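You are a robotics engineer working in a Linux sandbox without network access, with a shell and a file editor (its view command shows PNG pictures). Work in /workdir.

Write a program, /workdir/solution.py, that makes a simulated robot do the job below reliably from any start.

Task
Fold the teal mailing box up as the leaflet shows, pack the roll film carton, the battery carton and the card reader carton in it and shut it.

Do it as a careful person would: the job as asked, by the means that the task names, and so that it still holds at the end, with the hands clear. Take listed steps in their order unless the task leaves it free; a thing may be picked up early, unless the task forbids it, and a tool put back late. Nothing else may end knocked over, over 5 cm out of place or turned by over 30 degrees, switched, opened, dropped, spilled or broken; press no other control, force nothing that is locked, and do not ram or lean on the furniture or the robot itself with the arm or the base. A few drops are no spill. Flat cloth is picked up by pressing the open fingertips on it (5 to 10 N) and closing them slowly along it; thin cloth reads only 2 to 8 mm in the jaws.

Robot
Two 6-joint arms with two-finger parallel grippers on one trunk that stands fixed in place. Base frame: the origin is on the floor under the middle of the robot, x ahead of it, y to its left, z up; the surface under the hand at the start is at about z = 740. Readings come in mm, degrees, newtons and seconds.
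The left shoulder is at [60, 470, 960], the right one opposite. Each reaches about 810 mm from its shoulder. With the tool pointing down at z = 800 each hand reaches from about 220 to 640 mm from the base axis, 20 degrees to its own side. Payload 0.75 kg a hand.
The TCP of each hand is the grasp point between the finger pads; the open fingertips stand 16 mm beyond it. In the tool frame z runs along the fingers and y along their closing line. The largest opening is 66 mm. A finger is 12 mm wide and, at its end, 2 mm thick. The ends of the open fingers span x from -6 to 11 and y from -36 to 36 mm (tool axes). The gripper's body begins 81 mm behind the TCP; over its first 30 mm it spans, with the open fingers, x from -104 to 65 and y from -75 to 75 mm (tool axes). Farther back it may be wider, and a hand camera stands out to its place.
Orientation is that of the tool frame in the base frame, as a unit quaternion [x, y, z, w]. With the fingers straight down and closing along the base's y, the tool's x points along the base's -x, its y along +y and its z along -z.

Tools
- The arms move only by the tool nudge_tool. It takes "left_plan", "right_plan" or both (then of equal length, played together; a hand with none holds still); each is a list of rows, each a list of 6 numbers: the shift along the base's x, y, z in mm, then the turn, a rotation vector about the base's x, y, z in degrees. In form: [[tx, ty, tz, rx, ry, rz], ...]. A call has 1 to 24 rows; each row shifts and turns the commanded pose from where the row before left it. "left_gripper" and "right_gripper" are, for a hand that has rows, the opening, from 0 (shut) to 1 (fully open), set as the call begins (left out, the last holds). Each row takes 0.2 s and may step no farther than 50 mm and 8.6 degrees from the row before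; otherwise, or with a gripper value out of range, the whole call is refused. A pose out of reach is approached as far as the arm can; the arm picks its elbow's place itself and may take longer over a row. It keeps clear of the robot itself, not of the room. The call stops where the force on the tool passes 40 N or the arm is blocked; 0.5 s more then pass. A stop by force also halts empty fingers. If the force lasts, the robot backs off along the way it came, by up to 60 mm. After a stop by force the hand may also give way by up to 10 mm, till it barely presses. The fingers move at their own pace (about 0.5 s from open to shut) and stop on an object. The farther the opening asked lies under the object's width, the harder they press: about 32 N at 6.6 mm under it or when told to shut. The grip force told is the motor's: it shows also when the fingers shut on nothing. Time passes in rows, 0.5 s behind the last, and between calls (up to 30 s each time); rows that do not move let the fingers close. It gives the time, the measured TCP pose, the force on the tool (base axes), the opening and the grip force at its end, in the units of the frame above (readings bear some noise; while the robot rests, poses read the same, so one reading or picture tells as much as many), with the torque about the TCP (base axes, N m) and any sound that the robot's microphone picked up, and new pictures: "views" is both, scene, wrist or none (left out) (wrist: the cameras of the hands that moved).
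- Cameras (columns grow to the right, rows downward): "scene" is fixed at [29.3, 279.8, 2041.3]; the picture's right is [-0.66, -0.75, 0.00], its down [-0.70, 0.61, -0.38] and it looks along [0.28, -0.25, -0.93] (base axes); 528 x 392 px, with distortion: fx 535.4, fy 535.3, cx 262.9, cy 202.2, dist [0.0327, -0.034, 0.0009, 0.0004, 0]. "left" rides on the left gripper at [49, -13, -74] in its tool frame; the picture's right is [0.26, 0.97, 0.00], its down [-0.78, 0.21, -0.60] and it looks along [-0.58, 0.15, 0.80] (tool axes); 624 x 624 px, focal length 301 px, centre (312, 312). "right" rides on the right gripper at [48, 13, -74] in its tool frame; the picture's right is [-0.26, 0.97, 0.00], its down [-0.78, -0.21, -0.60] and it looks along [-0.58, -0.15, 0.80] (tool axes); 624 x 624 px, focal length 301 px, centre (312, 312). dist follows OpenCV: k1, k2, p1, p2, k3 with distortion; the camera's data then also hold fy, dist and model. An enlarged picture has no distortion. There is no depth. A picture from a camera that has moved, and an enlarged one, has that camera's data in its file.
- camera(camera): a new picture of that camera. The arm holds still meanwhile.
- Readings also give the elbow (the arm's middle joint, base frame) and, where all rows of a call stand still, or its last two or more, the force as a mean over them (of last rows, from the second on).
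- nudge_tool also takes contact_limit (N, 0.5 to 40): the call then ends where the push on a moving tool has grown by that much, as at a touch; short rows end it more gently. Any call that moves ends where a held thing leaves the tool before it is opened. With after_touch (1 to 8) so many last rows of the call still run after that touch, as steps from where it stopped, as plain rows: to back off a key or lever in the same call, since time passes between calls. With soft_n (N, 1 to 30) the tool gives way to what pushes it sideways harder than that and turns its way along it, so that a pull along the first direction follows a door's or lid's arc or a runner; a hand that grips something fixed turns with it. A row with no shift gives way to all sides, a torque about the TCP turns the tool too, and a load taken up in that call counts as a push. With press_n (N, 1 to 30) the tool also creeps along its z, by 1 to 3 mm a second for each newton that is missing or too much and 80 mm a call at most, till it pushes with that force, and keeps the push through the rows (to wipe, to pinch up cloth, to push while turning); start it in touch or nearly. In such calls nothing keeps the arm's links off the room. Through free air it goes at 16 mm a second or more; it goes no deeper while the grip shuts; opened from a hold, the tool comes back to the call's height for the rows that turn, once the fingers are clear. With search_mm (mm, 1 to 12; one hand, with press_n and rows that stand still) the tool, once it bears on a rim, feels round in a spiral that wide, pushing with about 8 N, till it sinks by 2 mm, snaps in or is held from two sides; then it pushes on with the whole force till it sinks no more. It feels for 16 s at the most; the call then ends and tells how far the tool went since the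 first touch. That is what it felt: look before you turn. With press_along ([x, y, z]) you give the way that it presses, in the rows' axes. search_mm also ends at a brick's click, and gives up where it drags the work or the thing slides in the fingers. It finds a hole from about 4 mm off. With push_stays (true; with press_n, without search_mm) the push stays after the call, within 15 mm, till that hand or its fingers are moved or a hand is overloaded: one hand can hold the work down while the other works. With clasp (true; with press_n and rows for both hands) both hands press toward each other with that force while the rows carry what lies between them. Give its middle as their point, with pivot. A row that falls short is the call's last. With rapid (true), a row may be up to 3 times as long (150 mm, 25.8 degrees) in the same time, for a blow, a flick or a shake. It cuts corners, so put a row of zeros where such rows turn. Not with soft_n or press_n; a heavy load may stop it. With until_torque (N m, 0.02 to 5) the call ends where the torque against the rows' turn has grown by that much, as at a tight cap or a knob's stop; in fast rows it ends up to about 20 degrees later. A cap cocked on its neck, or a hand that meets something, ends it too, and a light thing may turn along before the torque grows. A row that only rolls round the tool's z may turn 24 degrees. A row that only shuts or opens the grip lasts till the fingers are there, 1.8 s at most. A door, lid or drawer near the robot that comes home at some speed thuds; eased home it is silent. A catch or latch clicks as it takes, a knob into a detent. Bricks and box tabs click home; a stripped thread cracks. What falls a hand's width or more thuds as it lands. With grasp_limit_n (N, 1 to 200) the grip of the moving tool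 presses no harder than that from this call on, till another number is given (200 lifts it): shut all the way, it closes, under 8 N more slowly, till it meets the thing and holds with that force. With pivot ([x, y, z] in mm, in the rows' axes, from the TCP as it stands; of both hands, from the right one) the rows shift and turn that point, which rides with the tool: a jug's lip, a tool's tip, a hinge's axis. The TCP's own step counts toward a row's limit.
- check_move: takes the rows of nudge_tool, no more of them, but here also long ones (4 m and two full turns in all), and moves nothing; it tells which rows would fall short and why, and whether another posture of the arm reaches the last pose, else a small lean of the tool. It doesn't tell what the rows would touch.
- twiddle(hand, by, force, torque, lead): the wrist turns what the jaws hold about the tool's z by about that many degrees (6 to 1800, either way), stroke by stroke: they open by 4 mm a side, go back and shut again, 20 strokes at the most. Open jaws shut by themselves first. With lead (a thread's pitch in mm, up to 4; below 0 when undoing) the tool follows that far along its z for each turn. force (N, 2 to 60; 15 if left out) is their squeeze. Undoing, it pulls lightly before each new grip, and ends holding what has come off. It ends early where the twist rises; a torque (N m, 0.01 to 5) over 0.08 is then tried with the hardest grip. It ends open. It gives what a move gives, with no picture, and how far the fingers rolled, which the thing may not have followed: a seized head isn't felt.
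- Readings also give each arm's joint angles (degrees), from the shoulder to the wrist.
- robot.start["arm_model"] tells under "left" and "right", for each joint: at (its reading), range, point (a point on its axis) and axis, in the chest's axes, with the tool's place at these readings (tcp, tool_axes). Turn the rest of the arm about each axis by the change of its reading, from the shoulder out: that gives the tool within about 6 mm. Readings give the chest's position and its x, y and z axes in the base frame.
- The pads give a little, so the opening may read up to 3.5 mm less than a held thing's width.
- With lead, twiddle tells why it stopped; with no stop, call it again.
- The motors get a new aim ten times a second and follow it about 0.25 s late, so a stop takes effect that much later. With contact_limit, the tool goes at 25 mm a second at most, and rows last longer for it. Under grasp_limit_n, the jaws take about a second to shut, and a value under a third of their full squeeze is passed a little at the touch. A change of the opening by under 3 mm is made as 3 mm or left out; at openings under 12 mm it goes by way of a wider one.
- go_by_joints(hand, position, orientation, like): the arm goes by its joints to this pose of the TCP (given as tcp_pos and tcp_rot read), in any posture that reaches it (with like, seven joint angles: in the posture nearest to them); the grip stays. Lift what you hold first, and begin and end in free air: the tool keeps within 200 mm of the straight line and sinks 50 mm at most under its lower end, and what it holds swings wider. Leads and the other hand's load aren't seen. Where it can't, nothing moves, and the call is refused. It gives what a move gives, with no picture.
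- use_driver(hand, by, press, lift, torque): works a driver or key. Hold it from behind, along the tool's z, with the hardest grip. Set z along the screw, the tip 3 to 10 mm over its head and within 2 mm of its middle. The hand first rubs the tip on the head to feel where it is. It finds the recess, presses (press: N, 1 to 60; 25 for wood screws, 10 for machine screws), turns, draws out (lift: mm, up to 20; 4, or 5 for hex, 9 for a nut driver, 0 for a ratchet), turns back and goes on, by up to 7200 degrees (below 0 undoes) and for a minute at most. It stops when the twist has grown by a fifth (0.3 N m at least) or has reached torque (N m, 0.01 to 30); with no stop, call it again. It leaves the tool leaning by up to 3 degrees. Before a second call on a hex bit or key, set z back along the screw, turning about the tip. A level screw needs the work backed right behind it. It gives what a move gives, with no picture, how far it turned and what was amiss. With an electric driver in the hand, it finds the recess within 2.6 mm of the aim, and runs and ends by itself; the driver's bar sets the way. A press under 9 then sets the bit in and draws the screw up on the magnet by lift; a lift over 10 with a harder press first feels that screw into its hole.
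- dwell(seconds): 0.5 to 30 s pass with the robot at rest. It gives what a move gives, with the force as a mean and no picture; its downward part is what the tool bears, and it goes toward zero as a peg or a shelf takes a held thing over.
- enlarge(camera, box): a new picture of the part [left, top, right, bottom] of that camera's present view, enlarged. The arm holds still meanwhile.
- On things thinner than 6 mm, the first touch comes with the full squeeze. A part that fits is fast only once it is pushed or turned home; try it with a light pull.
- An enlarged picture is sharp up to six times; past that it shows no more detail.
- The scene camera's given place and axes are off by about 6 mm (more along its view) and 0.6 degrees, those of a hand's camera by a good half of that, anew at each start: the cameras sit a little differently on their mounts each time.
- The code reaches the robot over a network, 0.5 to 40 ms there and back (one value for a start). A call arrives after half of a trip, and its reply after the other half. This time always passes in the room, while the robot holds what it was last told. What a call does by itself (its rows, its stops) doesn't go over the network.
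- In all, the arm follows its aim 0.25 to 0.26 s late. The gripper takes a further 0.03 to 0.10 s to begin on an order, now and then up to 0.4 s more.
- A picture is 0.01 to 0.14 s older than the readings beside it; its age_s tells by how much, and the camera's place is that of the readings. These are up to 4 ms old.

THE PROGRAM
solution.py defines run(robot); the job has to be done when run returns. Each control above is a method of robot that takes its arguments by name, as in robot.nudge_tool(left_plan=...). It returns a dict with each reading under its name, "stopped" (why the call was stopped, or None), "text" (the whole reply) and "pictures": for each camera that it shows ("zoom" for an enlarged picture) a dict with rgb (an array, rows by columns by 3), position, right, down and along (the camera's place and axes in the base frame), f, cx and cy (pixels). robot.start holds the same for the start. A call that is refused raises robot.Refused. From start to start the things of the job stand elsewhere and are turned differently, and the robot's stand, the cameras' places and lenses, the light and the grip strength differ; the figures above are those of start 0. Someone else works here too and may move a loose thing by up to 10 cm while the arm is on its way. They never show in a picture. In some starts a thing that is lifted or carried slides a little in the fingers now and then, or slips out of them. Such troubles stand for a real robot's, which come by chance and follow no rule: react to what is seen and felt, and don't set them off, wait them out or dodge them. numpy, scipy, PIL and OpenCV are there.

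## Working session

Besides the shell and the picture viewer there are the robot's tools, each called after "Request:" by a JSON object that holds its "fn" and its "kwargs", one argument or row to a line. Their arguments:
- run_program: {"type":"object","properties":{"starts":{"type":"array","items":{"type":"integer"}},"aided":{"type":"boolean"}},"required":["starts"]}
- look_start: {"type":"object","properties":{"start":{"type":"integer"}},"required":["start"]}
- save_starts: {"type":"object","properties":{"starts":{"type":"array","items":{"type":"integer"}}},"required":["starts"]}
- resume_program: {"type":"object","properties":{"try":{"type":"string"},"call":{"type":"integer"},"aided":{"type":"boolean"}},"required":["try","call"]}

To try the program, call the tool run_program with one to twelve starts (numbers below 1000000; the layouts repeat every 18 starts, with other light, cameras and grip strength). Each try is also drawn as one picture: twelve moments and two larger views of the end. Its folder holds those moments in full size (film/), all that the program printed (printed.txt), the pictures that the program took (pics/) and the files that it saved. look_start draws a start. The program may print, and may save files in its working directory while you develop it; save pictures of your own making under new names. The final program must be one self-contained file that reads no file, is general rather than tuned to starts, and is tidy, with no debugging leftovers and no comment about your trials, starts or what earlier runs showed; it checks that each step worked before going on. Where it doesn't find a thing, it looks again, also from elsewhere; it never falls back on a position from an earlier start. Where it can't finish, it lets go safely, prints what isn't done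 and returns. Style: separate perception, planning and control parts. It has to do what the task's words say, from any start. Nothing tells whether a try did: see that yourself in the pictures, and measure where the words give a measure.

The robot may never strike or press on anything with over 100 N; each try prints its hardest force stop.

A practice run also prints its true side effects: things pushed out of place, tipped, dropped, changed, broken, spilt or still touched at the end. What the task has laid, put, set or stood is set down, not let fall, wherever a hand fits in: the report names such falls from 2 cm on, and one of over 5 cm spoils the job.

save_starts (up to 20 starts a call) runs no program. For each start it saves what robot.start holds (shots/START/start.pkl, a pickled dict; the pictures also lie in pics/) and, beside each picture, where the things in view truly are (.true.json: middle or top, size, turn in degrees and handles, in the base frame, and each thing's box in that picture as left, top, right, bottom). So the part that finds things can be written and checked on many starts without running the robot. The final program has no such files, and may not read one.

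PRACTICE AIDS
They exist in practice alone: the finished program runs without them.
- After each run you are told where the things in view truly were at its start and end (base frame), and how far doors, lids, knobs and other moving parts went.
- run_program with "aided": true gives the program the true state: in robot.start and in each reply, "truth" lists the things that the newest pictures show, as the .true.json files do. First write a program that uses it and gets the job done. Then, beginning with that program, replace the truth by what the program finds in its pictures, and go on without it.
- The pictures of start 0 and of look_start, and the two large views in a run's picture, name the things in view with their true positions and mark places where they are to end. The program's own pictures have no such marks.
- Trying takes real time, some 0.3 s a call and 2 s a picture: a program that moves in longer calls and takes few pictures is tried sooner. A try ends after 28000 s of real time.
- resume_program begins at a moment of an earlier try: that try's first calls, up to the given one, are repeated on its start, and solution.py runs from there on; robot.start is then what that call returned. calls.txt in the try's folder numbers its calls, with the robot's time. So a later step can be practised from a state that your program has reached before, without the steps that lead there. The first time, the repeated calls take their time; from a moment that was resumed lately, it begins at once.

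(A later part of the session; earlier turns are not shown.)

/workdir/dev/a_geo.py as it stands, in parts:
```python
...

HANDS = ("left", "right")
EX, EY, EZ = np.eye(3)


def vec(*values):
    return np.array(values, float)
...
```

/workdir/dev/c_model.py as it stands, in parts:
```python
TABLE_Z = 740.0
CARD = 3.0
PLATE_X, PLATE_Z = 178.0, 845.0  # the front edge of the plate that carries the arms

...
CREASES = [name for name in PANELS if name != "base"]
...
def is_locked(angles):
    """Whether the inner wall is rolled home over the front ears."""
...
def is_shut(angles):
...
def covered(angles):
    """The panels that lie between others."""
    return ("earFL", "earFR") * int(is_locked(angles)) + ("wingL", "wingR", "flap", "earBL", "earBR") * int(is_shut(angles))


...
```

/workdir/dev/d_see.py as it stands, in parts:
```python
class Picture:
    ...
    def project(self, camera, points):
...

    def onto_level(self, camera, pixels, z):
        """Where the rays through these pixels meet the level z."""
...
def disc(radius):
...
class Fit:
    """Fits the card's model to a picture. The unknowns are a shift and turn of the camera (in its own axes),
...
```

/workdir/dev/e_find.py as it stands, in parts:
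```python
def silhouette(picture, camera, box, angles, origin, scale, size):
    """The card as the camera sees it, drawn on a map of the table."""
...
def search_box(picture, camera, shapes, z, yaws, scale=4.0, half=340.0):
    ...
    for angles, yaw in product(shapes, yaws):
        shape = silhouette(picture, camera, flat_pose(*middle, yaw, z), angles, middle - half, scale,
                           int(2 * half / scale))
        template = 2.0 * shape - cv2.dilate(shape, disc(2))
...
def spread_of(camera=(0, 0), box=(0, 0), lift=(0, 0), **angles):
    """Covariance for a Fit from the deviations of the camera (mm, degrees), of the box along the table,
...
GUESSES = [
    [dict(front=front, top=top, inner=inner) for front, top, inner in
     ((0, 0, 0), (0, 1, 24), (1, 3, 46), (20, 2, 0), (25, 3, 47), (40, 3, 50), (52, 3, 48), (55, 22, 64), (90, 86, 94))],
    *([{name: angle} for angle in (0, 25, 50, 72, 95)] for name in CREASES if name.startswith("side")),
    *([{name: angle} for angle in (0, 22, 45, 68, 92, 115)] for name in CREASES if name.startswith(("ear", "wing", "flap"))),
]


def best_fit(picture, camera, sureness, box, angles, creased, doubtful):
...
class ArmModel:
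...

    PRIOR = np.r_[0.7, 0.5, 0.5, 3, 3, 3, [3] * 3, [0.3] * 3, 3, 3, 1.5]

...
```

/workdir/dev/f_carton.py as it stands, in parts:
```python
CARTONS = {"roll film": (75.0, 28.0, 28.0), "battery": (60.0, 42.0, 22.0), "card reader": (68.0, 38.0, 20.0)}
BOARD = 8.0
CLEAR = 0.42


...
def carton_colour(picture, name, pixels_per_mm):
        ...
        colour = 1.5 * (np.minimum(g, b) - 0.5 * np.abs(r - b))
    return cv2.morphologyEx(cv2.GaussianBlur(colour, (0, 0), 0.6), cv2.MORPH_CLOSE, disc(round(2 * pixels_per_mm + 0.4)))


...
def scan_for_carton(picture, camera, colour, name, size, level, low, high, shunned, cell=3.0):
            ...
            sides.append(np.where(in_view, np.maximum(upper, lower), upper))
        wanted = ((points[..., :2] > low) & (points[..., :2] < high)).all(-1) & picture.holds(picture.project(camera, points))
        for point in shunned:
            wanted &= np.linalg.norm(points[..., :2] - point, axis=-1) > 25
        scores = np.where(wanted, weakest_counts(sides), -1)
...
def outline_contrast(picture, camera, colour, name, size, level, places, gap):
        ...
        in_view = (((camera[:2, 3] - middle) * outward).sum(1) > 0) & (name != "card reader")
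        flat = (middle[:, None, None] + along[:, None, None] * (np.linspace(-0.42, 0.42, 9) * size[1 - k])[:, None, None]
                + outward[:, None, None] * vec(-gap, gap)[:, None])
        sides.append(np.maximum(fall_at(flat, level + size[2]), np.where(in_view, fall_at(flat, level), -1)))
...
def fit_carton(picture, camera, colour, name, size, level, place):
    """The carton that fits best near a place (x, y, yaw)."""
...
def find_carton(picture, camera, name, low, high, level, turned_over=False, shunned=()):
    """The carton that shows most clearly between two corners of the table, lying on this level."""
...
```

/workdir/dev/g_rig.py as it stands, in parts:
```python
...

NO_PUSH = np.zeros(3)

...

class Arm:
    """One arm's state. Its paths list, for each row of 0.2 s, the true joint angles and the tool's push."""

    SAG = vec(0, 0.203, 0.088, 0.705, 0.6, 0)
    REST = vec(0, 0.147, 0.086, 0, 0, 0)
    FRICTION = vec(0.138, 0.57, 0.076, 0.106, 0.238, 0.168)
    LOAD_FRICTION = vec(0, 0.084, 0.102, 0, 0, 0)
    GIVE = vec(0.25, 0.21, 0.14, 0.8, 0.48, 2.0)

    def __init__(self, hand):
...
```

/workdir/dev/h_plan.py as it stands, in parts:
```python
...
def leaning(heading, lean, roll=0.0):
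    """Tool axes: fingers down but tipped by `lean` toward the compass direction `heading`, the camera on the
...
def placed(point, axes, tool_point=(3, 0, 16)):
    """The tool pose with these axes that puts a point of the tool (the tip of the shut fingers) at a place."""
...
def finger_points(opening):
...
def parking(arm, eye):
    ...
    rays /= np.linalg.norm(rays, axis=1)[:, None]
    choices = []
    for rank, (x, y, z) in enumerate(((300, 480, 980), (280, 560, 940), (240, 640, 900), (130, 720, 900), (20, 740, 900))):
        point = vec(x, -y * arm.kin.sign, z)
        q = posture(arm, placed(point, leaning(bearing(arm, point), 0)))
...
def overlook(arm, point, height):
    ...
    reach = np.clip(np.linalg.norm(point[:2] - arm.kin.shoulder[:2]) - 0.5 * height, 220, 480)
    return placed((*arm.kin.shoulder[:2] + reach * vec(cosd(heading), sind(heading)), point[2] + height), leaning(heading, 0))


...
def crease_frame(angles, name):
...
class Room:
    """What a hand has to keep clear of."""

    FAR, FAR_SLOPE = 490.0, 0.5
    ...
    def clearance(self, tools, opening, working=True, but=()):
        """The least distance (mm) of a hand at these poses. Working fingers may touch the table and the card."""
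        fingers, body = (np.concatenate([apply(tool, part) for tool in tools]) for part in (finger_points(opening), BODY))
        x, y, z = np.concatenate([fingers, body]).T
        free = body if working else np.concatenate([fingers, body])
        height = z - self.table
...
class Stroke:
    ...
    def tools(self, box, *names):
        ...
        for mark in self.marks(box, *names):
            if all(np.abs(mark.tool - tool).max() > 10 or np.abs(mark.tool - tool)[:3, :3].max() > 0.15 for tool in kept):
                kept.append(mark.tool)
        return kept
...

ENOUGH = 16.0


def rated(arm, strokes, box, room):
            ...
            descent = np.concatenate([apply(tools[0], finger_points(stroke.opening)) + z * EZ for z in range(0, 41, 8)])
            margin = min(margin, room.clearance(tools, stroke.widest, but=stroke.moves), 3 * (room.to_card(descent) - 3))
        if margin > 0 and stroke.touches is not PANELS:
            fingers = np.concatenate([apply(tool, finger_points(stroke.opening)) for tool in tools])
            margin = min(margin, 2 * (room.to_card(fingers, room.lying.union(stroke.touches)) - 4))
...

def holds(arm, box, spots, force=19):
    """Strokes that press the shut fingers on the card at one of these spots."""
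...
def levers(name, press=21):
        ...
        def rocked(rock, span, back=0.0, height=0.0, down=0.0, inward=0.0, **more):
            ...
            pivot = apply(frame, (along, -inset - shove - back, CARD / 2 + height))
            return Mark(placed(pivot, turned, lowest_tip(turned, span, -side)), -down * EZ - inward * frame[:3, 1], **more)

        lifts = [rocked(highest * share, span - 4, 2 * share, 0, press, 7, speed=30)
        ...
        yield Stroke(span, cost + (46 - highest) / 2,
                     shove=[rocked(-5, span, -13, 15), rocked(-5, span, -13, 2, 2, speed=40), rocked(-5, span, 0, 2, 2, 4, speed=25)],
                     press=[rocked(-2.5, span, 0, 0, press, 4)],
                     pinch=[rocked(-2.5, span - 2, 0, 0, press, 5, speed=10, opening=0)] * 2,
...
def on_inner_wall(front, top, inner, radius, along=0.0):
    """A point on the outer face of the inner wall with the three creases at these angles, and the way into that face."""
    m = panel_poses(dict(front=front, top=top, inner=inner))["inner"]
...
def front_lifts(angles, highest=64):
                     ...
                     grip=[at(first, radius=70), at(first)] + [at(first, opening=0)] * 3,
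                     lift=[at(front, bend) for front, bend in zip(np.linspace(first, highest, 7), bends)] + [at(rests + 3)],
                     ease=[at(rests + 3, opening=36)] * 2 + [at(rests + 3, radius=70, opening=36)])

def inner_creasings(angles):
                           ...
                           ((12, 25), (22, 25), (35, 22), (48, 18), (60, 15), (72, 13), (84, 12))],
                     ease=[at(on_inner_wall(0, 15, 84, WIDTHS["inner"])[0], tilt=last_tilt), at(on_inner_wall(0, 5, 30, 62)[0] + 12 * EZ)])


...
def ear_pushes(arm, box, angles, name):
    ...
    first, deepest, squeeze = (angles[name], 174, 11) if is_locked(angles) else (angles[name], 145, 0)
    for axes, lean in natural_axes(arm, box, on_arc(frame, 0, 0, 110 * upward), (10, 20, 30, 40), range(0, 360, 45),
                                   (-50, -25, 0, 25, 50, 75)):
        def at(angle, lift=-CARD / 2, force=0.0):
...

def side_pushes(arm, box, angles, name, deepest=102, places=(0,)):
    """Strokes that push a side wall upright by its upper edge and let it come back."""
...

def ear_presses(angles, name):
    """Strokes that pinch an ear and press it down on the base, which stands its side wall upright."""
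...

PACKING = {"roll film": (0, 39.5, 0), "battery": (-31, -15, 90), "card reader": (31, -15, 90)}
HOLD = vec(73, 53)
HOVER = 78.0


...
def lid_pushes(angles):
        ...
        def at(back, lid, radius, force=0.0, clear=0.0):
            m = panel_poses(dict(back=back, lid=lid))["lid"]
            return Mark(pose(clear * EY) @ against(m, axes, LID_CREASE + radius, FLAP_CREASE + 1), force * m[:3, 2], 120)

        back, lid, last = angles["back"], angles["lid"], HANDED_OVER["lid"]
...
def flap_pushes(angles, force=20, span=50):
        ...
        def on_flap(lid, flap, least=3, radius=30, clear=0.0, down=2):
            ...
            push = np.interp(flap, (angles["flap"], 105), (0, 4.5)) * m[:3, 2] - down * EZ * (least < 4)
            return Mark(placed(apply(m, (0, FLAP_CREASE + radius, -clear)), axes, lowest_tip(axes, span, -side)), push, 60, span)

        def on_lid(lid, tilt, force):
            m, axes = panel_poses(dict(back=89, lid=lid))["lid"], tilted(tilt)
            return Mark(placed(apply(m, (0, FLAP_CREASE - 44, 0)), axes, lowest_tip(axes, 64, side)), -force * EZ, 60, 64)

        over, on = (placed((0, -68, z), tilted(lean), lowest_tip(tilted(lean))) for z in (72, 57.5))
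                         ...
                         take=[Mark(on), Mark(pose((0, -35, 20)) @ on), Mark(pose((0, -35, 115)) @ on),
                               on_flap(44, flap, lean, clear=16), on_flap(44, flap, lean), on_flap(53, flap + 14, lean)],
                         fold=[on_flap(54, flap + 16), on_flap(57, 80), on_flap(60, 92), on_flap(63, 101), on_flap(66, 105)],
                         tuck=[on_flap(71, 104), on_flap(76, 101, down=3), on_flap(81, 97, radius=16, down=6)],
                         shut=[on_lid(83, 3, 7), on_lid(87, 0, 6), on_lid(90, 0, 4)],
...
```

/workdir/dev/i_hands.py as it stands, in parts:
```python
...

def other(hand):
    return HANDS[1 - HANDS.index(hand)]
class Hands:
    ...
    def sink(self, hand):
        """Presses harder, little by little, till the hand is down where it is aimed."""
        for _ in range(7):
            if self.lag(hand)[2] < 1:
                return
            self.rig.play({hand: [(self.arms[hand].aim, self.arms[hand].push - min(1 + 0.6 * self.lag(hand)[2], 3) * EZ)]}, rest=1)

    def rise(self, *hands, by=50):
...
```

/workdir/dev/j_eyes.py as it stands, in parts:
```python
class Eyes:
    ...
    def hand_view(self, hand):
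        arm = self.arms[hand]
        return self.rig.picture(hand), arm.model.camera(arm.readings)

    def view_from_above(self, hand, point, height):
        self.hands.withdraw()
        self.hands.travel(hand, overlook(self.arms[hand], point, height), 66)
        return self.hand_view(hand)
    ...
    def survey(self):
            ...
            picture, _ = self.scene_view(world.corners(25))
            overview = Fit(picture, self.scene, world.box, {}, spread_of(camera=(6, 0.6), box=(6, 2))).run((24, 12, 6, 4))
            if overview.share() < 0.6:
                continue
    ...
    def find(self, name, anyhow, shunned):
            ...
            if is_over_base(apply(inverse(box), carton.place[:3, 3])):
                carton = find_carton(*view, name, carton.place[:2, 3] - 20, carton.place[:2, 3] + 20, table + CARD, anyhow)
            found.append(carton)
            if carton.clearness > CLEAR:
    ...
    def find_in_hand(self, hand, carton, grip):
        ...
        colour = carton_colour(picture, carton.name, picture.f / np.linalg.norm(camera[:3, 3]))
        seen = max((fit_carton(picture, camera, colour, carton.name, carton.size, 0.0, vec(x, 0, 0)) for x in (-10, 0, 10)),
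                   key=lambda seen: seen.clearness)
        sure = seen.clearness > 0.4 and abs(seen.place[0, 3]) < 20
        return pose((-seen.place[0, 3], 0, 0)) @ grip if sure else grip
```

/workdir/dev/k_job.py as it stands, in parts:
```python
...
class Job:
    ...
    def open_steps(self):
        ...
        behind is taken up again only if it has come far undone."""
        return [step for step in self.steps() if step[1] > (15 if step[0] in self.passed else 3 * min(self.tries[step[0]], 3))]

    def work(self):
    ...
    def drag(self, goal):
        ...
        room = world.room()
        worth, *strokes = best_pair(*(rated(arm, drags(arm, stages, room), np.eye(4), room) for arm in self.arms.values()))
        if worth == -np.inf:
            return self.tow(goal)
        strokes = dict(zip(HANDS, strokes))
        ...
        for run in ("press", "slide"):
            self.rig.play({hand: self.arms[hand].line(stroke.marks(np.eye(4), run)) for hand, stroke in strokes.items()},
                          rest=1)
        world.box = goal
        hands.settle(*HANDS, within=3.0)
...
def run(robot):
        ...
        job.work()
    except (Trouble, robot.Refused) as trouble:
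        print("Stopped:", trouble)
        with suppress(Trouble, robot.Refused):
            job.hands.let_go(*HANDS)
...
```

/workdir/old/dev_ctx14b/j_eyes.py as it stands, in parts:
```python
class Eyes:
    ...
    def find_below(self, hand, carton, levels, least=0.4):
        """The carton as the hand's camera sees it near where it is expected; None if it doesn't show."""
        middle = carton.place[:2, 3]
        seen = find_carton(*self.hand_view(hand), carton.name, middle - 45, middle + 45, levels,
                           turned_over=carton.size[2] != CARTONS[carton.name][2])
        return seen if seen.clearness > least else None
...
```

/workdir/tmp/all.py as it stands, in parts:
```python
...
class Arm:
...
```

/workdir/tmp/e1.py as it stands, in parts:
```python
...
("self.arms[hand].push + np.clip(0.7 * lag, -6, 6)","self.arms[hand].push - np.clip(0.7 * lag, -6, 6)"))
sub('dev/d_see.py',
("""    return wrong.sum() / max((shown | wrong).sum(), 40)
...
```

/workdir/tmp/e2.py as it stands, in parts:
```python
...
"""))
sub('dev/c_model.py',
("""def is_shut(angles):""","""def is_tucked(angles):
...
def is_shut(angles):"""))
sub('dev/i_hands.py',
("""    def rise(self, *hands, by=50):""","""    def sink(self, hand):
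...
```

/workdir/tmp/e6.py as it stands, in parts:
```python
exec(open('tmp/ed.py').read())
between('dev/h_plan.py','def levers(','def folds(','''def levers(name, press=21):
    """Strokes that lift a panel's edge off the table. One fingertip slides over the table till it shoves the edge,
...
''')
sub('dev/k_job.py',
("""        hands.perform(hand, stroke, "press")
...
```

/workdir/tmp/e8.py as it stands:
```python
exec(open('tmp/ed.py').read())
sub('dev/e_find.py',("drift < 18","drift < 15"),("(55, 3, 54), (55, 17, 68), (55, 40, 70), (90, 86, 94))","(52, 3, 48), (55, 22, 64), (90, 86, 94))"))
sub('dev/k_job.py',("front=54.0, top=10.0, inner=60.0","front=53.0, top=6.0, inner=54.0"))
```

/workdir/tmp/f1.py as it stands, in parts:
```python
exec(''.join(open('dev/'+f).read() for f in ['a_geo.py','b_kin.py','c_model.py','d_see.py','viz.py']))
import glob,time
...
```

View /workdir/start0/pics/000_scene.png

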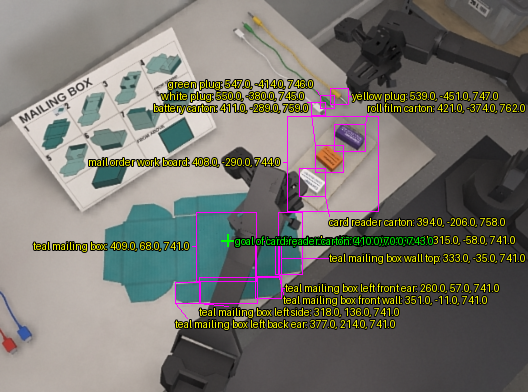

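```bash
cd /workdir && cp -r dev old/dev_ctx15a && python3 - <<'E'
exec(open('tmp/ed.py').read())
sub('dev/c_model.py',
('''    return ("earFL", "earFR") * int(is_locked(angles)) + ("wingL", "wingR", "flap", "earBL", "earBR") * int(is_shut(angles))
''','''    in_front, under_lid = ("earFL", "earFR"), ("wingL", "wingR", "flap", "earBL", "earBR")
    return (in_front if is_locked(angles) else ()) + (under_lid if is_shut(angles) else ())
'''))
between('dev/d_see.py','    def onto_level(','    def holds(','')
sub('dev/e_find.py',
('def silhouette(picture, camera, box,','def silhouette(camera, box,'),
('''        shape = silhouette(picture, camera, flat_pose(*middle, yaw, z), angles, middle - half, scale,
                           int(2 * half / scale))''','''        shape = silhouette(camera, flat_pose(*middle, yaw, z), angles, middle - half, scale, int(2 * half / scale))'''),
('''    [dict(front=front, top=top, inner=inner) for front, top, inner in
     ((0, 0, 0), (0, 1, 24), (1, 3, 46), (20, 2, 0), (25, 3, 47), (40, 3, 50), (52, 3, 48), (55, 22, 64), (90, 86, 94))],
    *([{name: angle} for angle in (0, 25, 50, 72, 95)] for name in CREASES if name.startswith("side")),
    *([{name: angle} for angle in (0, 22, 45, 68, 92, 115)] for name in CREASES if name.startswith(("ear", "wing", "flap"))),
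''','''    [dict(front=front, top=top, inner=inner)
     for front, top, inner in ((0, 0, 0), (0, 1, 24), (1, 3, 46), (20, 2, 0), (25, 3, 47), (40, 3, 50), (52, 3, 48),
                               (55, 22, 64), (90, 86, 94))],
    *([{name: angle} for angle in (0, 25, 50, 72, 95)] for name in CREASES if name.startswith("side")),
    *([{name: angle} for angle in (0, 22, 45, 68, 92, 115)]
      for name in CREASES if name.startswith(("ear", "wing", "flap"))),
'''))
sub('dev/f_carton.py',
('''    return cv2.morphologyEx(cv2.GaussianBlur(colour, (0, 0), 0.6), cv2.MORPH_CLOSE, disc(round(2 * pixels_per_mm + 0.4)))
''','''    smooth = cv2.GaussianBlur(colour, (0, 0), 0.6)
    return cv2.morphologyEx(smooth, cv2.MORPH_CLOSE, disc(round(2 * pixels_per_mm + 0.4)))
'''),
('''        wanted = ((points[..., :2] > low) & (points[..., :2] < high)).all(-1) & picture.holds(picture.project(camera, points))
''','''        wanted = ((points[..., :2] > low) & (points[..., :2] < high)).all(-1)
        wanted &= picture.holds(picture.project(camera, points))
'''),
('''        flat = (middle[:, None, None] + along[:, None, None] * (np.linspace(-0.42, 0.42, 9) * size[1 - k])[:, None, None]
                + outward''','''        offsets = np.linspace(-0.42, 0.42, 9) * size[1 - k]
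        flat = (middle[:, None, None] + along[:, None, None] * offsets[:, None, None]
                + outward'''))
sub('dev/h_plan.py',
('''    choices = []
    for rank, (x, y, z) in enumerate(((300, 480, 980), (280, 560, 940), (240, 640, 900), (130, 720, 900), (20, 740, 900))):
''','''    choices, places = [], ((300, 480, 980), (280, 560, 940), (240, 640, 900), (130, 720, 900), (20, 740, 900))
    for rank, (x, y, z) in enumerate(places):
'''),
('''    return placed((*arm.kin.shoulder[:2] + reach * vec(cosd(heading), sind(heading)), point[2] + height), leaning(heading, 0))
''','''    spot = arm.kin.shoulder[:2] + reach * vec(cosd(heading), sind(heading))
    return placed((*spot, point[2] + height), leaning(heading, 0))
'''),
('''        fingers, body = (np.concatenate([apply(tool, part) for tool in tools]) for part in (finger_points(opening), BODY))
''','''        fingers, body = (np.concatenate([apply(tool, part) for tool in tools])
                         for part in (finger_points(opening), BODY))
'''),
('''            if all(np.abs(mark.tool - tool).max() > 10 or np.abs(mark.tool - tool)[:3, :3].max() > 0.15 for tool in kept):
''','''            changes = [np.abs(mark.tool - tool) for tool in kept]
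            if all(change.max() > 10 or change[:3, :3].max() > 0.15 for change in changes):
'''),
('''            margin = min(margin, room.clearance(tools, stroke.widest, but=stroke.moves), 3 * (room.to_card(descent) - 3))
''','''            margin = min(margin, room.clearance(tools, stroke.widest, but=stroke.moves),
                         3 * (room.to_card(descent) - 3))
'''),
('''            return Mark(placed(pivot, turned, lowest_tip(turned, span, -side)), -down * EZ - inward * frame[:3, 1], **more)
''','''            push = -down * EZ - inward * frame[:3, 1]
            return Mark(placed(pivot, turned, lowest_tip(turned, span, -side)), push, **more)
'''),
('''rocked(-5, span, -13, 2, 2, speed=40), rocked(-5, span, 0, 2, 2, 4, speed=25)],''','''rocked(-5, span, -13, 2, 2, speed=40),
                            rocked(-5, span, 0, 2, 2, 4, speed=25)],'''),
('''"""A point on the outer face of the inner wall with the three creases at these angles, and the way into that face."""''',
 '''"""A point on the inner wall's outer face with the three creases at these angles, and the way into that face."""'''),
('''zip(np.linspace(first, highest, 7), bends)] + [at(rests + 3)],''','''zip(np.linspace(first, highest, 7), bends)]
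                     + [at(rests + 3)],'''),
('''tilt=last_tilt), at(on_inner_wall(0, 5, 30, 62)[0] + 12 * EZ)])''','''tilt=last_tilt),
                           at(on_inner_wall(0, 5, 30, 62)[0] + 12 * EZ)])'''),
('''    for axes, lean in natural_axes(arm, box, on_arc(frame, 0, 0, 110 * upward), (10, 20, 30, 40), range(0, 360, 45),
                                   (-50, -25, 0, 25, 50, 75)):''','''    for axes, _ in natural_axes(arm, box, on_arc(frame, 0, 0, 110 * upward), (10, 20, 30, 40), range(0, 360, 45),
                                (-50, -25, 0, 25, 50, 75)):'''),
('''            return Mark(pose(clear * EY) @ against(m, axes, LID_CREASE + radius, FLAP_CREASE + 1), force * m[:3, 2], 120)
''','''            tool = against(m, axes, LID_CREASE + radius, FLAP_CREASE + 1)
            return Mark(pose(clear * EY) @ tool, force * m[:3, 2], 120)
'''),
('''            return Mark(placed(apply(m, (0, FLAP_CREASE + radius, -clear)), axes, lowest_tip(axes, span, -side)), push, 60, span)
''','''            tool = placed(apply(m, (0, FLAP_CREASE + radius, -clear)), axes, lowest_tip(axes, span, -side))
            return Mark(tool, push, 60, span)
'''),
('''            return Mark(placed(apply(m, (0, FLAP_CREASE - 44, 0)), axes, lowest_tip(axes, 64, side)), -force * EZ, 60, 64)
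''','''            tool = placed(apply(m, (0, FLAP_CREASE - 44, 0)), axes, lowest_tip(axes, 64, side))
            return Mark(tool, -force * EZ, 60, 64)
'''),
('''on_flap(44, flap, lean), on_flap(53, flap + 14, lean)],''','''on_flap(44, flap, lean),
                               on_flap(53, flap + 14, lean)],'''),
('''on_flap(63, 101), on_flap(66, 105)],''','''on_flap(63, 101),
                               on_flap(66, 105)],'''))
between('dev/h_plan.py','def side_pushes(','def ear_presses(','''def side_pushes(arm, box, angles, name, deepest=102):
    """Strokes that push a side wall upright by its upper edge and let it come back."""
    frame = crease_frame(angles, name)
    inward = -frame[:3, 1]
    for axes, lean in natural_axes(arm, box, on_arc(frame, 90, 53), (0, 10, 20, 30, 40), range(0, 360, 45),
                                   (0, 25, 50)):
        def at(angle, lift=-CARD / 2):
            return Mark(touching(axes, on_arc(frame, angle, 53) + lift * inward, inward, 22), speed=80)

        overhang = max(0.0, -axes[:, 2] @ inward)
        yield Stroke(0, lean / 10 + 30 * overhang,
                     fold=[at(angles[name], -14), at(angles[name]), at(80), at(deepest)], ease=[at(60)])


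''')
sub('dev/i_hands.py',
('''        for _ in range(7):
            if self.lag(hand)[2] < 1:
                return
            self.rig.play({hand: [(self.arms[hand].aim, self.arms[hand].push - min(1 + 0.6 * self.lag(hand)[2], 3) * EZ)]}, rest=1)
''','''        arm = self.arms[hand]
        for _ in range(7):
            if self.lag(hand)[2] < 1:
                return
            self.rig.play({hand: [(arm.aim, arm.push - min(1 + 0.6 * self.lag(hand)[2], 3) * EZ)]}, rest=1)
'''))
sub('dev/j_eyes.py',
('''            overview = Fit(picture, self.scene, world.box, {}, spread_of(camera=(6, 0.6), box=(6, 2))).run((24, 12, 6, 4))
''','''            spread = spread_of(camera=(6, 0.6), box=(6, 2))
            overview = Fit(picture, self.scene, world.box, {}, spread).run((24, 12, 6, 4))
'''),
('''                carton = find_carton(*view, name, carton.place[:2, 3] - 20, carton.place[:2, 3] + 20, table + CARD, anyhow)
''','''                middle = carton.place[:2, 3]
                carton = find_carton(*view, name, middle - 20, middle + 20, table + CARD, anyhow)
'''),
('''        seen = max((fit_carton(picture, camera, colour, carton.name, carton.size, 0.0, vec(x, 0, 0)) for x in (-10, 0, 10)),
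                   key=lambda seen: seen.clearness)
''','''        seen = max((fit_carton(picture, camera, colour, carton.name, carton.size, 0.0, vec(x, 0, 0))
                    for x in (-10, 0, 10)), key=lambda seen: seen.clearness)
'''))
sub('dev/k_job.py',
('''        return [step for step in self.steps() if step[1] > (15 if step[0] in self.passed else 3 * min(self.tries[step[0]], 3))]
''','''        def leeway(what):
            return 15 if what in self.passed else 3 * min(self.tries[what], 3)

        return [step for step in self.steps() if step[1] > leeway(step[0])]
'''),
('''        worth, *strokes = best_pair(*(rated(arm, drags(arm, stages, room), np.eye(4), room) for arm in self.arms.values()))
''','''        worth, *strokes = best_pair(*(rated(arm, drags(arm, stages, room), np.eye(4), room)
                                      for arm in self.arms.values()))
'''),
('''            self.rig.play({hand: self.arms[hand].line(stroke.marks(np.eye(4), run)) for hand, stroke in strokes.items()},
                          rest=1)
''','''            paths = {hand: self.arms[hand].line(stroke.marks(np.eye(4), run)) for hand, stroke in strokes.items()}
            self.rig.play(paths, rest=1)
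'''),
('''    except (Trouble, robot.Refused) as trouble:
        print("Stopped:", trouble)
''','''    except Exception as trouble:
        print("Stopped:", trouble)
'''))
E
cat tmp/ed.py; cat dev/[a-y]_*.py | awk 'length>120{print NR": "$0}'; grep -n "onto_level" -r dev dry.py tmp/*.py | head
```

```text
def sub(p,*pairs):
    s=open(p).read()
    for a,b in pairs:
        assert s.count(a)==1,(p,a,s.count(a)); s=s.replace(a,b)
    open(p,'w').write(s)
def between(p,a,b,new):
    s=open(p).read(); i=s.index(a); j=s.index(b,i) if b else len(s); open(p,'w').write(s[:i]+new+s[j:])
tmp/all.py:290:    def onto_level(self, camera, pixels, z):
```

```bash
cd /workdir && python3 - <<'E'
import os
exec(open('tmp/ed.py').read())
rd=lambda p:open('dev/'+p).read()
rig,hands,eyes,plan=rd('g_rig.py'),rd('i_hands.py'),rd('j_eyes.py'),rd('h_plan.py')
trouble=rig[:rig.index('NO_PUSH = ')]
mark=rig[rig.index('NO_PUSH = '):rig.index('class Arm:')]
rig=rig[rig.index('class Arm:'):]
world=hands[:hands.index('def other(')]
hands=hands[hands.index('def other('):]
for p in('g_rig.py','i_hands.py','j_eyes.py'): os.remove('dev/'+p)
def head(t): return '# '+'-'*118+'\n# '+t+'\n# '+'-'*118+'\n\n'
end=lambda s:s.rstrip('\n')+'\n\n\n'
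def wr(p,s): open('dev/'+p,'w').write(s)
wr('g_eyes.py',end(world+eyes))
wr('h_plan.py',end(head('Planning: strokes for the hands, rated for reach and room, and routes to them')+mark+plan))
wr('i_rig.py',end(head('Control: the soft arms, the calls to the robot, and the moves of the two hands')+rig))
wr('j_hands.py',end(hands))
wr('k_job.py',head('The job')+rd('k_job.py').rstrip('\n')+'\n')
wr('d_see.py',end(head('Perception: fitting the box and the cartons to pictures')+rd('d_see.py')))
geo=rd('a_geo.py')
doc='''"""Folds a teal mailing box up from its flat blank, packs three cartons in it and shuts it.

The blank serves as a target to calibrate the arms and the cameras. After that the program repeats one cycle: it
fits a hinged model of the card to a picture, takes the first step of the job that isn't done, slides the box to where
the hands can do that step, and does it. Card springs back, so most creases are bent farther than they are to stay.

Lengths are in mm, angles in degrees and forces in newtons. Poses are 4 x 4 matrices. The box's frame lies under the
middle of its base, with x toward its right side wall, y toward its lid and z up.
"""

'''
geo=geo.replace('HANDS = ("left", "right")\nEX, EY, EZ = np.eye(3)\n\n\n',head('Models: geometry, the arms and the card')+'HANDS = ("left", "right")\nEX, EY, EZ = np.eye(3)\n\n\n'+trouble)
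wr('a_geo.py',end(doc+geo))
for p in('b_kin.py','c_model.py','e_find.py','f_carton.py'): wr(p,end(rd(p)))
sub('dev/c_model.py',('CARD = 3.0\n',"CARD = 3.0  # the card's thickness\n"),
 ("PLATE_X, PLATE_Z = 178.0, 845.0  # the front edge of the plate that carries the arms","PLATE_X, PLATE_Z = 178.0, 845.0  # the front edge of the plate that carries the arms"))
sub('dev/f_carton.py',('BOARD = 8.0\n','BOARD = 8.0  # the thickness of the board on which the cartons lie\n'),('CLEAR = 0.42\n','CLEAR = 0.42  # a carton that shows this clearly is surely there\n'))
sub('dev/e_find.py',('''    PRIOR = np.r_[0.7,''','''    # How large the errors may be: the joints' offsets, the camera's shift and turn, and the shoulder's shift.
    PRIOR = np.r_[0.7,'''))
sub('dev/i_rig.py',('''    SAG = vec(0, 0.203, 0.088, 0.705, 0.6, 0)
    REST = vec(0, 0.147, 0.086, 0, 0, 0)
    FRICTION = vec(0.138, 0.57, 0.076, 0.106, 0.238, 0.168)
    LOAD_FRICTION = vec(0, 0.084, 0.102, 0, 0, 0)
    GIVE = vec(0.25, 0.21, 0.14, 0.8, 0.48, 2.0)
''','''    # By how many degrees each joint stays off its command:
    SAG = vec(0, 0.203, 0.088, 0.705, 0.6, 0)  # for each N m of the arm's weight
    REST = vec(0, 0.147, 0.086, 0, 0, 0)  # always
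    FRICTION = vec(0.138, 0.57, 0.076, 0.106, 0.238, 0.168)  # against its motion
    LOAD_FRICTION = vec(0, 0.084, 0.102, 0, 0, 0)  # against its motion, for each N m of the arm's weight
    GIVE = vec(0.25, 0.21, 0.14, 0.8, 0.48, 2.0)  # for each N m of the tool's push
'''))
sub('dev/h_plan.py',('ENOUGH = 16.0\n','ENOUGH = 16.0  # a margin (mm or degrees) beyond which more is no better\n'),
('HOLD = vec(73, 53)\nHOVER = 78.0\n',"HOLD = vec(73, 53)  # half the floor that the wings and the flap leave free\nHOVER = 78.0  # the height at which a carton clears the walls\n"),
('PACKING = {"roll film": (0, 39.5, 0), "battery": (-31, -15, 90), "card reader": (31, -15, 90)}\n','PACKING = {"roll film": (0, 39.5, 0), "battery": (-31, -15, 90), "card reader": (31, -15, 90)}  # x, y, yaw\n'),
('''    """What a hand has to keep clear of."""
''','''    """What a hand has to keep clear of: the robot's plate, the table, the card, the leaflet that leans back beyond
    FAR, and the things that lie to the RIGHT."""
'''))
E
cat > final.sh <<'E'
#!/bin/bash
cd /workdir/dev; cat [a-y]_*.py > ../solution.py; python3 -m py_compile ../solution.py; md5sum ../solution.py; wc ../solution.py
E
chmod +x final.sh; ./final.sh; awk 'length>120{print NR": "$0}' solution.py; sed -n 1,45p solution.py; cat dry.py; ./mk.sh - && timeout 500 python3 dry.py 7 2>&1 | tail -3
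```

```text
27d5540c6c85c19a4ff97058a02ecc52  ../solution.py
  2480  15398 125754 ../solution.py
"""Folds a teal mailing box up from its flat blank, packs three cartons in it and shuts it.

The blank serves as a target to calibrate the arms and the cameras. After that the program repeats one cycle: it
fits a hinged model of the card to a picture, takes the first step of the job that isn't done, slides the box to where
the hands can do that step, and does it. Card springs back, so most creases are bent farther than they are to stay.

Lengths are in mm, angles in degrees and forces in newtons. Poses are 4 x 4 matrices. The box's frame lies under the
middle of its base, with x toward its right side wall, y toward its lid and z up.
"""

import re
from collections import Counter
from contextlib import suppress
from functools import lru_cache
from itertools import groupby, islice, product, takewhile

import cv2
import numpy as np
from scipy.optimize import least_squares
from scipy.spatial import cKDTree
from scipy.spatial.transform import Rotation

# ----------------------------------------------------------------------------------------------------------------------
# Models: geometry, the arms and the card
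# ----------------------------------------------------------------------------------------------------------------------

HANDS = ("left", "right")
EX, EY, EZ = np.eye(3)


class Trouble(Exception):
    """A step could not be done."""


def vec(*values):
    return np.array(values, float)


def unit(v):
    return np.asarray(v, float) / np.linalg.norm(v)


def turn(rotvec):
    """Rotation matrix of a rotation vector in degrees."""
    x, y, z = np.radians(rotvec)
# dry run of the whole job with a perfect robot and no pictures: python3 dry.py LAYOUT...
import os,sys,json,glob; os.environ['DRY']='1'
os.makedirs('/workdir/tmp/dry'+sys.argv[1],exist_ok=True); os.chdir('/workdir/tmp/dry'+sys.argv[1])
src=open('/workdir/solution.py').read()
for s in sys.argv[1:]:
    exec(src)
    st=pickle.load(open(f'/workdir/shots/{s}/start.pkl','rb'))
    TT={t['name']:t for t in json.load(open(glob.glob(f'/workdir/shots/{s}/pics/*scene.true.json')[0]))['things']}
    class R:
        start=st
        class Refused(Exception): pass
    N=[0]; T=[0]
    def _call(self,name,**kw):
        for h,a in self.arms.items():
            a.readings=a.wanted if a.wanted is not None else a.readings
            if h+'_gripper' in kw: a.opening=kw[h+'_gripper']*66 or W[0]
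        N[0]+=1; T[0]+=0.5+0.2*len(kw.get('left_plan') or kw.get('right_plan') or []); self.reply=dict(stopped=None,text='',pictures={},t=T[0]); return self.reply
    W=[50]
    def survey(self):
        for h in HANDS: self.rig.jump(h,self.hands.parked[h])
        t=TT['teal mailing box']; self.world.box=flat_pose(*t['centre'][:2],t['yaw'],740); self.world.far=max(490,self.world.corners()[:,0].max()-30)
    def find(self,n,*a):
        t=TT[n+' carton']; W[0]=CARTONS[n][1]; return Carton(n,flat_pose(*t['centre'][:2],t['yaw'],748),CARTONS[n],1)
    def look(self,*a): W[0]=50; self.hands.withdraw()
    Eyes.survey=survey; Eyes.look=look; Eyes.confirm=lambda s:None; Eyes.find=find; Eyes.find_below=lambda s,h,c,*a:c; Eyes.find_in_hand=lambda s,h,c,g:g
    exec(os.environ.get('PRE',''))
    run(R()); builtins.print(s,'calls',N[0],'sim s',round(T[0]),'real',round(time.time()-T0),' '.join(l.split()[1] if l.startswith('  worth') else '|'+l.split()[-2][:5] for l in open('log.txt') if l.startswith(('  worth','=='))))
The box is folded, packed and shut.
7 calls 357 sim s 794 real 70 |155.] |wall 16.0 |wall 10.1 |155.] |wall 14.7 |wall -2.4 1.0 |ear -10.0 9.4 |ear 6.1 |172.] |ear 6.7 |ear 10.7 |wall 10.7 |110.] |wall 12.2 |wall 6.3 |wall 7.7 |50.]) 9.6 14.0 |wing 14.7 |wing 11.0 |60.]) 9.6 16.0 |wing 15.2 |wing 9.2 |43.]) 10.2 16.0 |flap 16.0 |flap 12.3 |ear 3.5 |ear -1.1 |wall 10.4 |carto |carto |carto |lid 9.6 |home 15.5 15.5
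```

```bash
cd /workdir && ./final.sh && cp solution.py old/final_v1.py && cp -r dev old/dev_v1
```

```text
27d5540c6c85c19a4ff97058a02ecc52  ../solution.py
  2480  15398 125754 ../solution.py
```

Request:
{"fn": "run_program", "kwargs": {
  "starts": [36,37,38,39,40,41,42,43,44,45,46,47],
  "aided": false
}}

```text
start 36: the program ran to its end; ended at 1433 s after 650 calls; force stops 0; side effects: none; picture: runs/074_start36/film.png
truly, at the start (base frame, mm): teal mailing box middle [409.0, 68.0, 741.0], turned -37.0 degrees; roll film carton middle [421.0, -374.0, 762.0], turned 12.0 degrees; teal mailing box inside top [410.0, 70.0, 743.0], turned -37.0 degrees; battery carton middle [411.0, -289.0, 759.0], turned 3.0 degrees; card reader carton middle [394.0, -206.0, 758.0], turned 11.0 degrees; mail order work board middle [408.0, -290.0, 744.0], turned 8.0 degrees; teal mailing box left front ear middle [260.0, 57.0, 741.0], turned to -0.0 degrees (shut 90.0, open 0.0); teal mailing box front wall middle [351.0, -11.0, 741.0], turned to -0.0 degrees (shut 90.0, open 0.0); teal mailing box wall top middle [333.0, -35.0, 741.0], turned to -0.0 degrees (shut 90.0, open 0.0); teal mailing box inner wall middle [315.0, -58.0, 741.0], turned to -0.0 degrees (shut 90.0, open 0.0); white plug middle [550.0, -380.0, 745.0], turned -90.0 degrees; teal mailing box left side middle [318.0, 136.0, 741.0], turned to -0.0 degrees (shut 90.0, open 0.0); green plug middle [547.0, -414.0, 746.0], turned -90.0 degrees; yellow plug middle [539.0, -451.0, 747.0], turned -90.0 degrees; teal mailing box right front ear middle [442.0, -77.0, 741.0], turned to -0.0 degrees (shut 90.0, open 0.0); teal mailing box right side middle [500.0, 1.0, 741.0], turned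 to -0.0 degrees (shut 90.0, open 0.0)
truly, at the end (base frame, mm): teal mailing box middle [334.0, 34.0, 741.0], turned -2.0 degrees; roll film carton middle [336.0, 72.0, 757.0], turned 179.0 degrees; teal mailing box inside top [334.0, 35.0, 743.0], turned -2.0 degrees; battery carton middle [302.0, 19.0, 754.0], turned -91.0 degrees; card reader carton middle [366.0, 21.0, 753.0], turned -91.0 degrees; blue plug middle [550.0, 560.0, 746.0], turned -90.0 degrees; mail order work board middle [409.0, -289.0, 744.0], turned 8.0 degrees; red plug middle [550.0, 600.0, 746.0], turned -90.0 degrees; yellow plug middle [539.0, -451.0, 747.0], turned -90.0 degrees; green plug middle [547.0, -414.0, 746.0], turned -90.0 degrees; white plug middle [550.0, -380.0, 745.0], turned -90.0 degrees
truly, parts that move: teal mailing box left front ear turns from 90 (shut) to 0 (open) degrees: -0 at the start, -10.8 to 141 on the way, 89.6 at the end; teal mailing box front wall turns from 90 (shut) to 0 (open) degrees: -0 at the start, -0.2 to 90.8 on the way, 89.5 at the end; teal mailing box wall top turns from 90 (shut) to 0 (open) degrees: -0 at the start, -0 to 89.8 on the way, 89.2 at the end; teal mailing box inner wall turns from 90 (shut) to 0 (open) degrees: -0 at the start, -0.4 to 120.6 on the way, 91.3 at the end; teal mailing box left side turns from 90 (shut) to 0 (open) degrees: -0 at the start, -0 to 140.8 on the way, 89.3 at the end; teal mailing box right front ear turns from 90 (shut) to 0 (open) degrees: -0 at the start, -8.6 to 143 on the way, 89.6 at the end; teal mailing box right side turns from 90 (shut) to 0 (open) degrees: -0 at the start, -0 to 139.5 on the way, 89.3 at the end; teal mailing box left lid wing turns from 90 (shut) to 0 (open) degrees: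 0 at the start, 0 to 172 on the way, 90.8 at the end
While lifting the right side wall: the edge has slipped out of the fingers
While lifting the left side wall: the edge has slipped out of the fingers
While lifting the left wing: the edge has slipped out of the fingers
While lifting the lid flap: the edge has slipped out of the fingers
While lifting the lid flap: the edge has slipped out of the fingers
While packing the card reader carton: the carton doesn't lie where it was to go
While packing the card reader carton: the right hand finds no clear way
The box is folded, packed and shut.

start 37: the program ran to its end; ended at 1120 s after 515 calls; force stops 0; side effects: none; picture: runs/074_start37/film.png
truly, at the start (base frame, mm): teal mailing box middle [360.0, 111.0, 741.0], turned -12.0 degrees; roll film carton middle [604.0, -172.0, 762.0], turned 100.0 degrees; teal mailing box inside top [361.0, 112.0, 743.0], turned -12.0 degrees; battery carton middle [519.0, -177.0, 759.0], turned 91.0 degrees; card reader carton middle [435.0, -190.0, 758.0], turned 99.0 degrees; mail order work board middle [519.0, -180.0, 744.0], turned 96.0 degrees; teal mailing box inner wall middle [327.0, -43.0, 741.0], turned to 0.0 degrees (shut 90.0, open 0.0); teal mailing box left front ear middle [229.0, 39.0, 741.0], turned to -0.0 degrees (shut 90.0, open 0.0); teal mailing box front wall middle [340.0, 15.0, 741.0], turned to -0.0 degrees (shut 90.0, open 0.0); teal mailing box wall top middle [333.0, -14.0, 741.0], turned to -0.0 degrees (shut 90.0, open 0.0); teal mailing box left side middle [250.0, 135.0, 741.0], turned to -0.0 degrees (shut 90.0, open 0.0); white plug middle [500.0, -330.0, 745.0], turned -90.0 degrees; green plug middle [497.0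, -364.0, 746.0], turned -90.0 degrees; teal mailing box right front ear middle [450.0, -8.0, 741.0], turned to -0.0 degrees (shut 90.0, open 0.0); yellow plug middle [489.0, -401.0, 747.0], turned -90.0 degrees; teal mailing box left back ear middle [271.0, 230.0, 741.0], turned to 0.0 degrees (shut 90.0, open 0.0)
truly, at the end (base frame, mm): teal mailing box middle [334.0, 35.0, 741.0], turned -4.0 degrees; teal mailing box inside top [334.0, 37.0, 743.0], turned -4.0 degrees; blue plug middle [499.0, 610.0, 746.0], turned -90.0 degrees; red plug middle [499.0, 650.0, 746.0], turned -90.0 degrees; yellow plug middle [489.0, -401.0, 747.0], turned -90.0 degrees; green plug middle [497.0, -364.0, 746.0], turned -90.0 degrees; white plug middle [500.0, -330.0, 745.0], turned -90.0 degrees; blue lead middle [670.0, 610.0, 743.0]; mail order work board middle [519.0, -180.0, 744.0], turned 96.0 degrees
truly, parts that move: teal mailing box inner wall turns from 90 (shut) to 0 (open) degrees: 0 at the start, -0.2 to 121.8 on the way, 90.6 at the end; teal mailing box left front ear turns from 90 (shut) to 0 (open) degrees: -0 at the start, -9.9 to 142.3 on the way, 89.6 at the end; teal mailing box front wall turns from 90 (shut) to 0 (open) degrees: -0 at the start, -0.2 to 91.7 on the way, 89.5 at the end; teal mailing box wall top turns from 90 (shut) to 0 (open) degrees: -0 at the start, -0 to 90.3 on the way, 89.9 at the end; teal mailing box left side turns from 90 (shut) to 0 (open) degrees: -0 at the start, -0 to 140.2 on the way, 89.4 at the end; teal mailing box right front ear turns from 90 (shut) to 0 (open) degrees: -0 at the start, -6.3 to 145 on the way, 89.6 at the end; teal mailing box left back ear turns from 90 (shut) to 0 (open) degrees: 0 at the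 start, -9.9 to 172 on the way, 91.6 at the end; teal mailing box lid flap turns from 90 (shut) to 0 (open) degrees: 0 at the start, 0 to 108 on the way, 85.3 at the end
The box is folded, packed and shut.

start 38: the program ran to its end; ended at 1222 s after 559 calls; force stops 0; side effects: none; picture: runs/074_start38/film.png
truly, at the start (base frame, mm): teal mailing box middle [366.0, 97.0, 741.0], turned -34.0 degrees; roll film carton middle [409.0, -200.0, 762.0], turned -96.0 degrees; teal mailing box inside top [367.0, 98.0, 743.0], turned -34.0 degrees; battery carton middle [492.0, -218.0, 759.0], turned -105.0 degrees; card reader carton middle [577.0, -229.0, 758.0], turned -97.0 degrees; white plug middle [500.0, -330.0, 745.0], turned -90.0 degrees; green plug middle [497.0, -364.0, 746.0], turned -90.0 degrees; yellow plug middle [489.0, -401.0, 747.0], turned -90.0 degrees; mail order work board middle [493.0, -216.0, 744.0], turned -100.0 degrees; teal mailing box front wall middle [311.0, 15.0, 741.0], turned to -0.0 degrees (shut 90.0, open 0.0); teal mailing box wall top middle [294.0, -10.0, 741.0], turned to -0.0 degrees (shut 90.0, open 0.0); teal mailing box left side middle [272.0, 160.0, 741.0], turned to -0.0 degrees (shut 90.0, open 0.0); teal mailing box right side middle [460.0, 33.0, 741.0], turned to -0.0 degrees (shut 90.0, open 0.0); teal mailing box left front ear middle [218.0, 79.0, 741.0], turned to -0.0 degrees (shut 90.0, open 0.0); teal mailing box inner wall middle [278.0, -34.0, 741.0], turned to -0.0 degrees (shut 90.0, open 0.0); teal mailing box back wall middle [421.0, 178.0, 741.0], turned to -0.0 degrees (shut 90.0, open 0.0)
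truly, at the end (base frame, mm): teal mailing box middle [330.0, 29.0, 741.0], turned -4.0 degrees; roll film carton middle [335.0, 65.0, 757.0], turned -4.0 degrees; teal mailing box inside top [330.0, 31.0, 743.0], turned -4.0 degrees; battery carton middle [302.0, 16.0, 754.0], turned -94.0 degrees; card reader carton middle [577.0, -229.0, 758.0], turned -97.0 degrees; yellow plug middle [489.0, -401.0, 747.0], turned -90.0 degrees; green plug middle [497.0, -364.0, 746.0], turned -90.0 degrees; blue plug middle [500.0, 610.0, 746.0], turned -90.0 degrees; white plug middle [500.0, -330.0, 745.0], turned -90.0 degrees; mail order work board middle [493.0, -215.0, 744.0], turned -100.0 degrees; teal mailing box left back ear middle [278.0, 101.0, 768.0], turned to 89.5 degrees (shut 90.0, open 0.0); teal mailing box back wall middle [336.0, 101.0, 768.0], turned to 87.6 degrees (shut 90.0, open 0.0)
truly, parts that move: teal mailing box front wall turns from 90 (shut) to 0 (open) degrees: -0 at the start, -0.2 to 90.8 on the way, 89.5 at the end; teal mailing box wall top turns from 90 (shut) to 0 (open) degrees: -0 at the start, -0 to 89.3 on the way, 88.9 at the end; teal mailing box left side turns from 90 (shut) to 0 (open) degrees: -0 at the start, -0 to 140.3 on the way, 89.4 at the end; teal mailing box right side turns from 90 (shut) to 0 (open) degrees: -0 at the start, -0 to 138.7 on the way, 89.4 at the end; teal mailing box left front ear turns from 90 (shut) to 0 (open) degrees: -0 at the start, -10.2 to 142.4 on the way, 89.6 at the end; teal mailing box inner wall turns from 90 (shut) to 0 (open) degrees: -0 at the start, -0 to 120.7 on the way, 91.6 at the end; teal mailing box back wall turns from 90 (shut) to 0 (open) degrees: -0 at the start,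 -1.5 to 90.5 on the way, 87.6 at the end; teal mailing box left lid wing turns from 90 (shut) to 0 (open) degrees: 0 at the start, 0 to 172 on the way, 91.1 at the end
While lifting the right wing: the edge has slipped out of the fingers
While packing the card reader carton: the carton isn't where it was seen
While packing the card reader carton: no hand can take the carton to the box
The box is folded, packed and shut.

start 39: the program ran to its end; ended at 1122 s after 507 calls; force stops 0; side effects: none; picture: runs/074_start39/film.png
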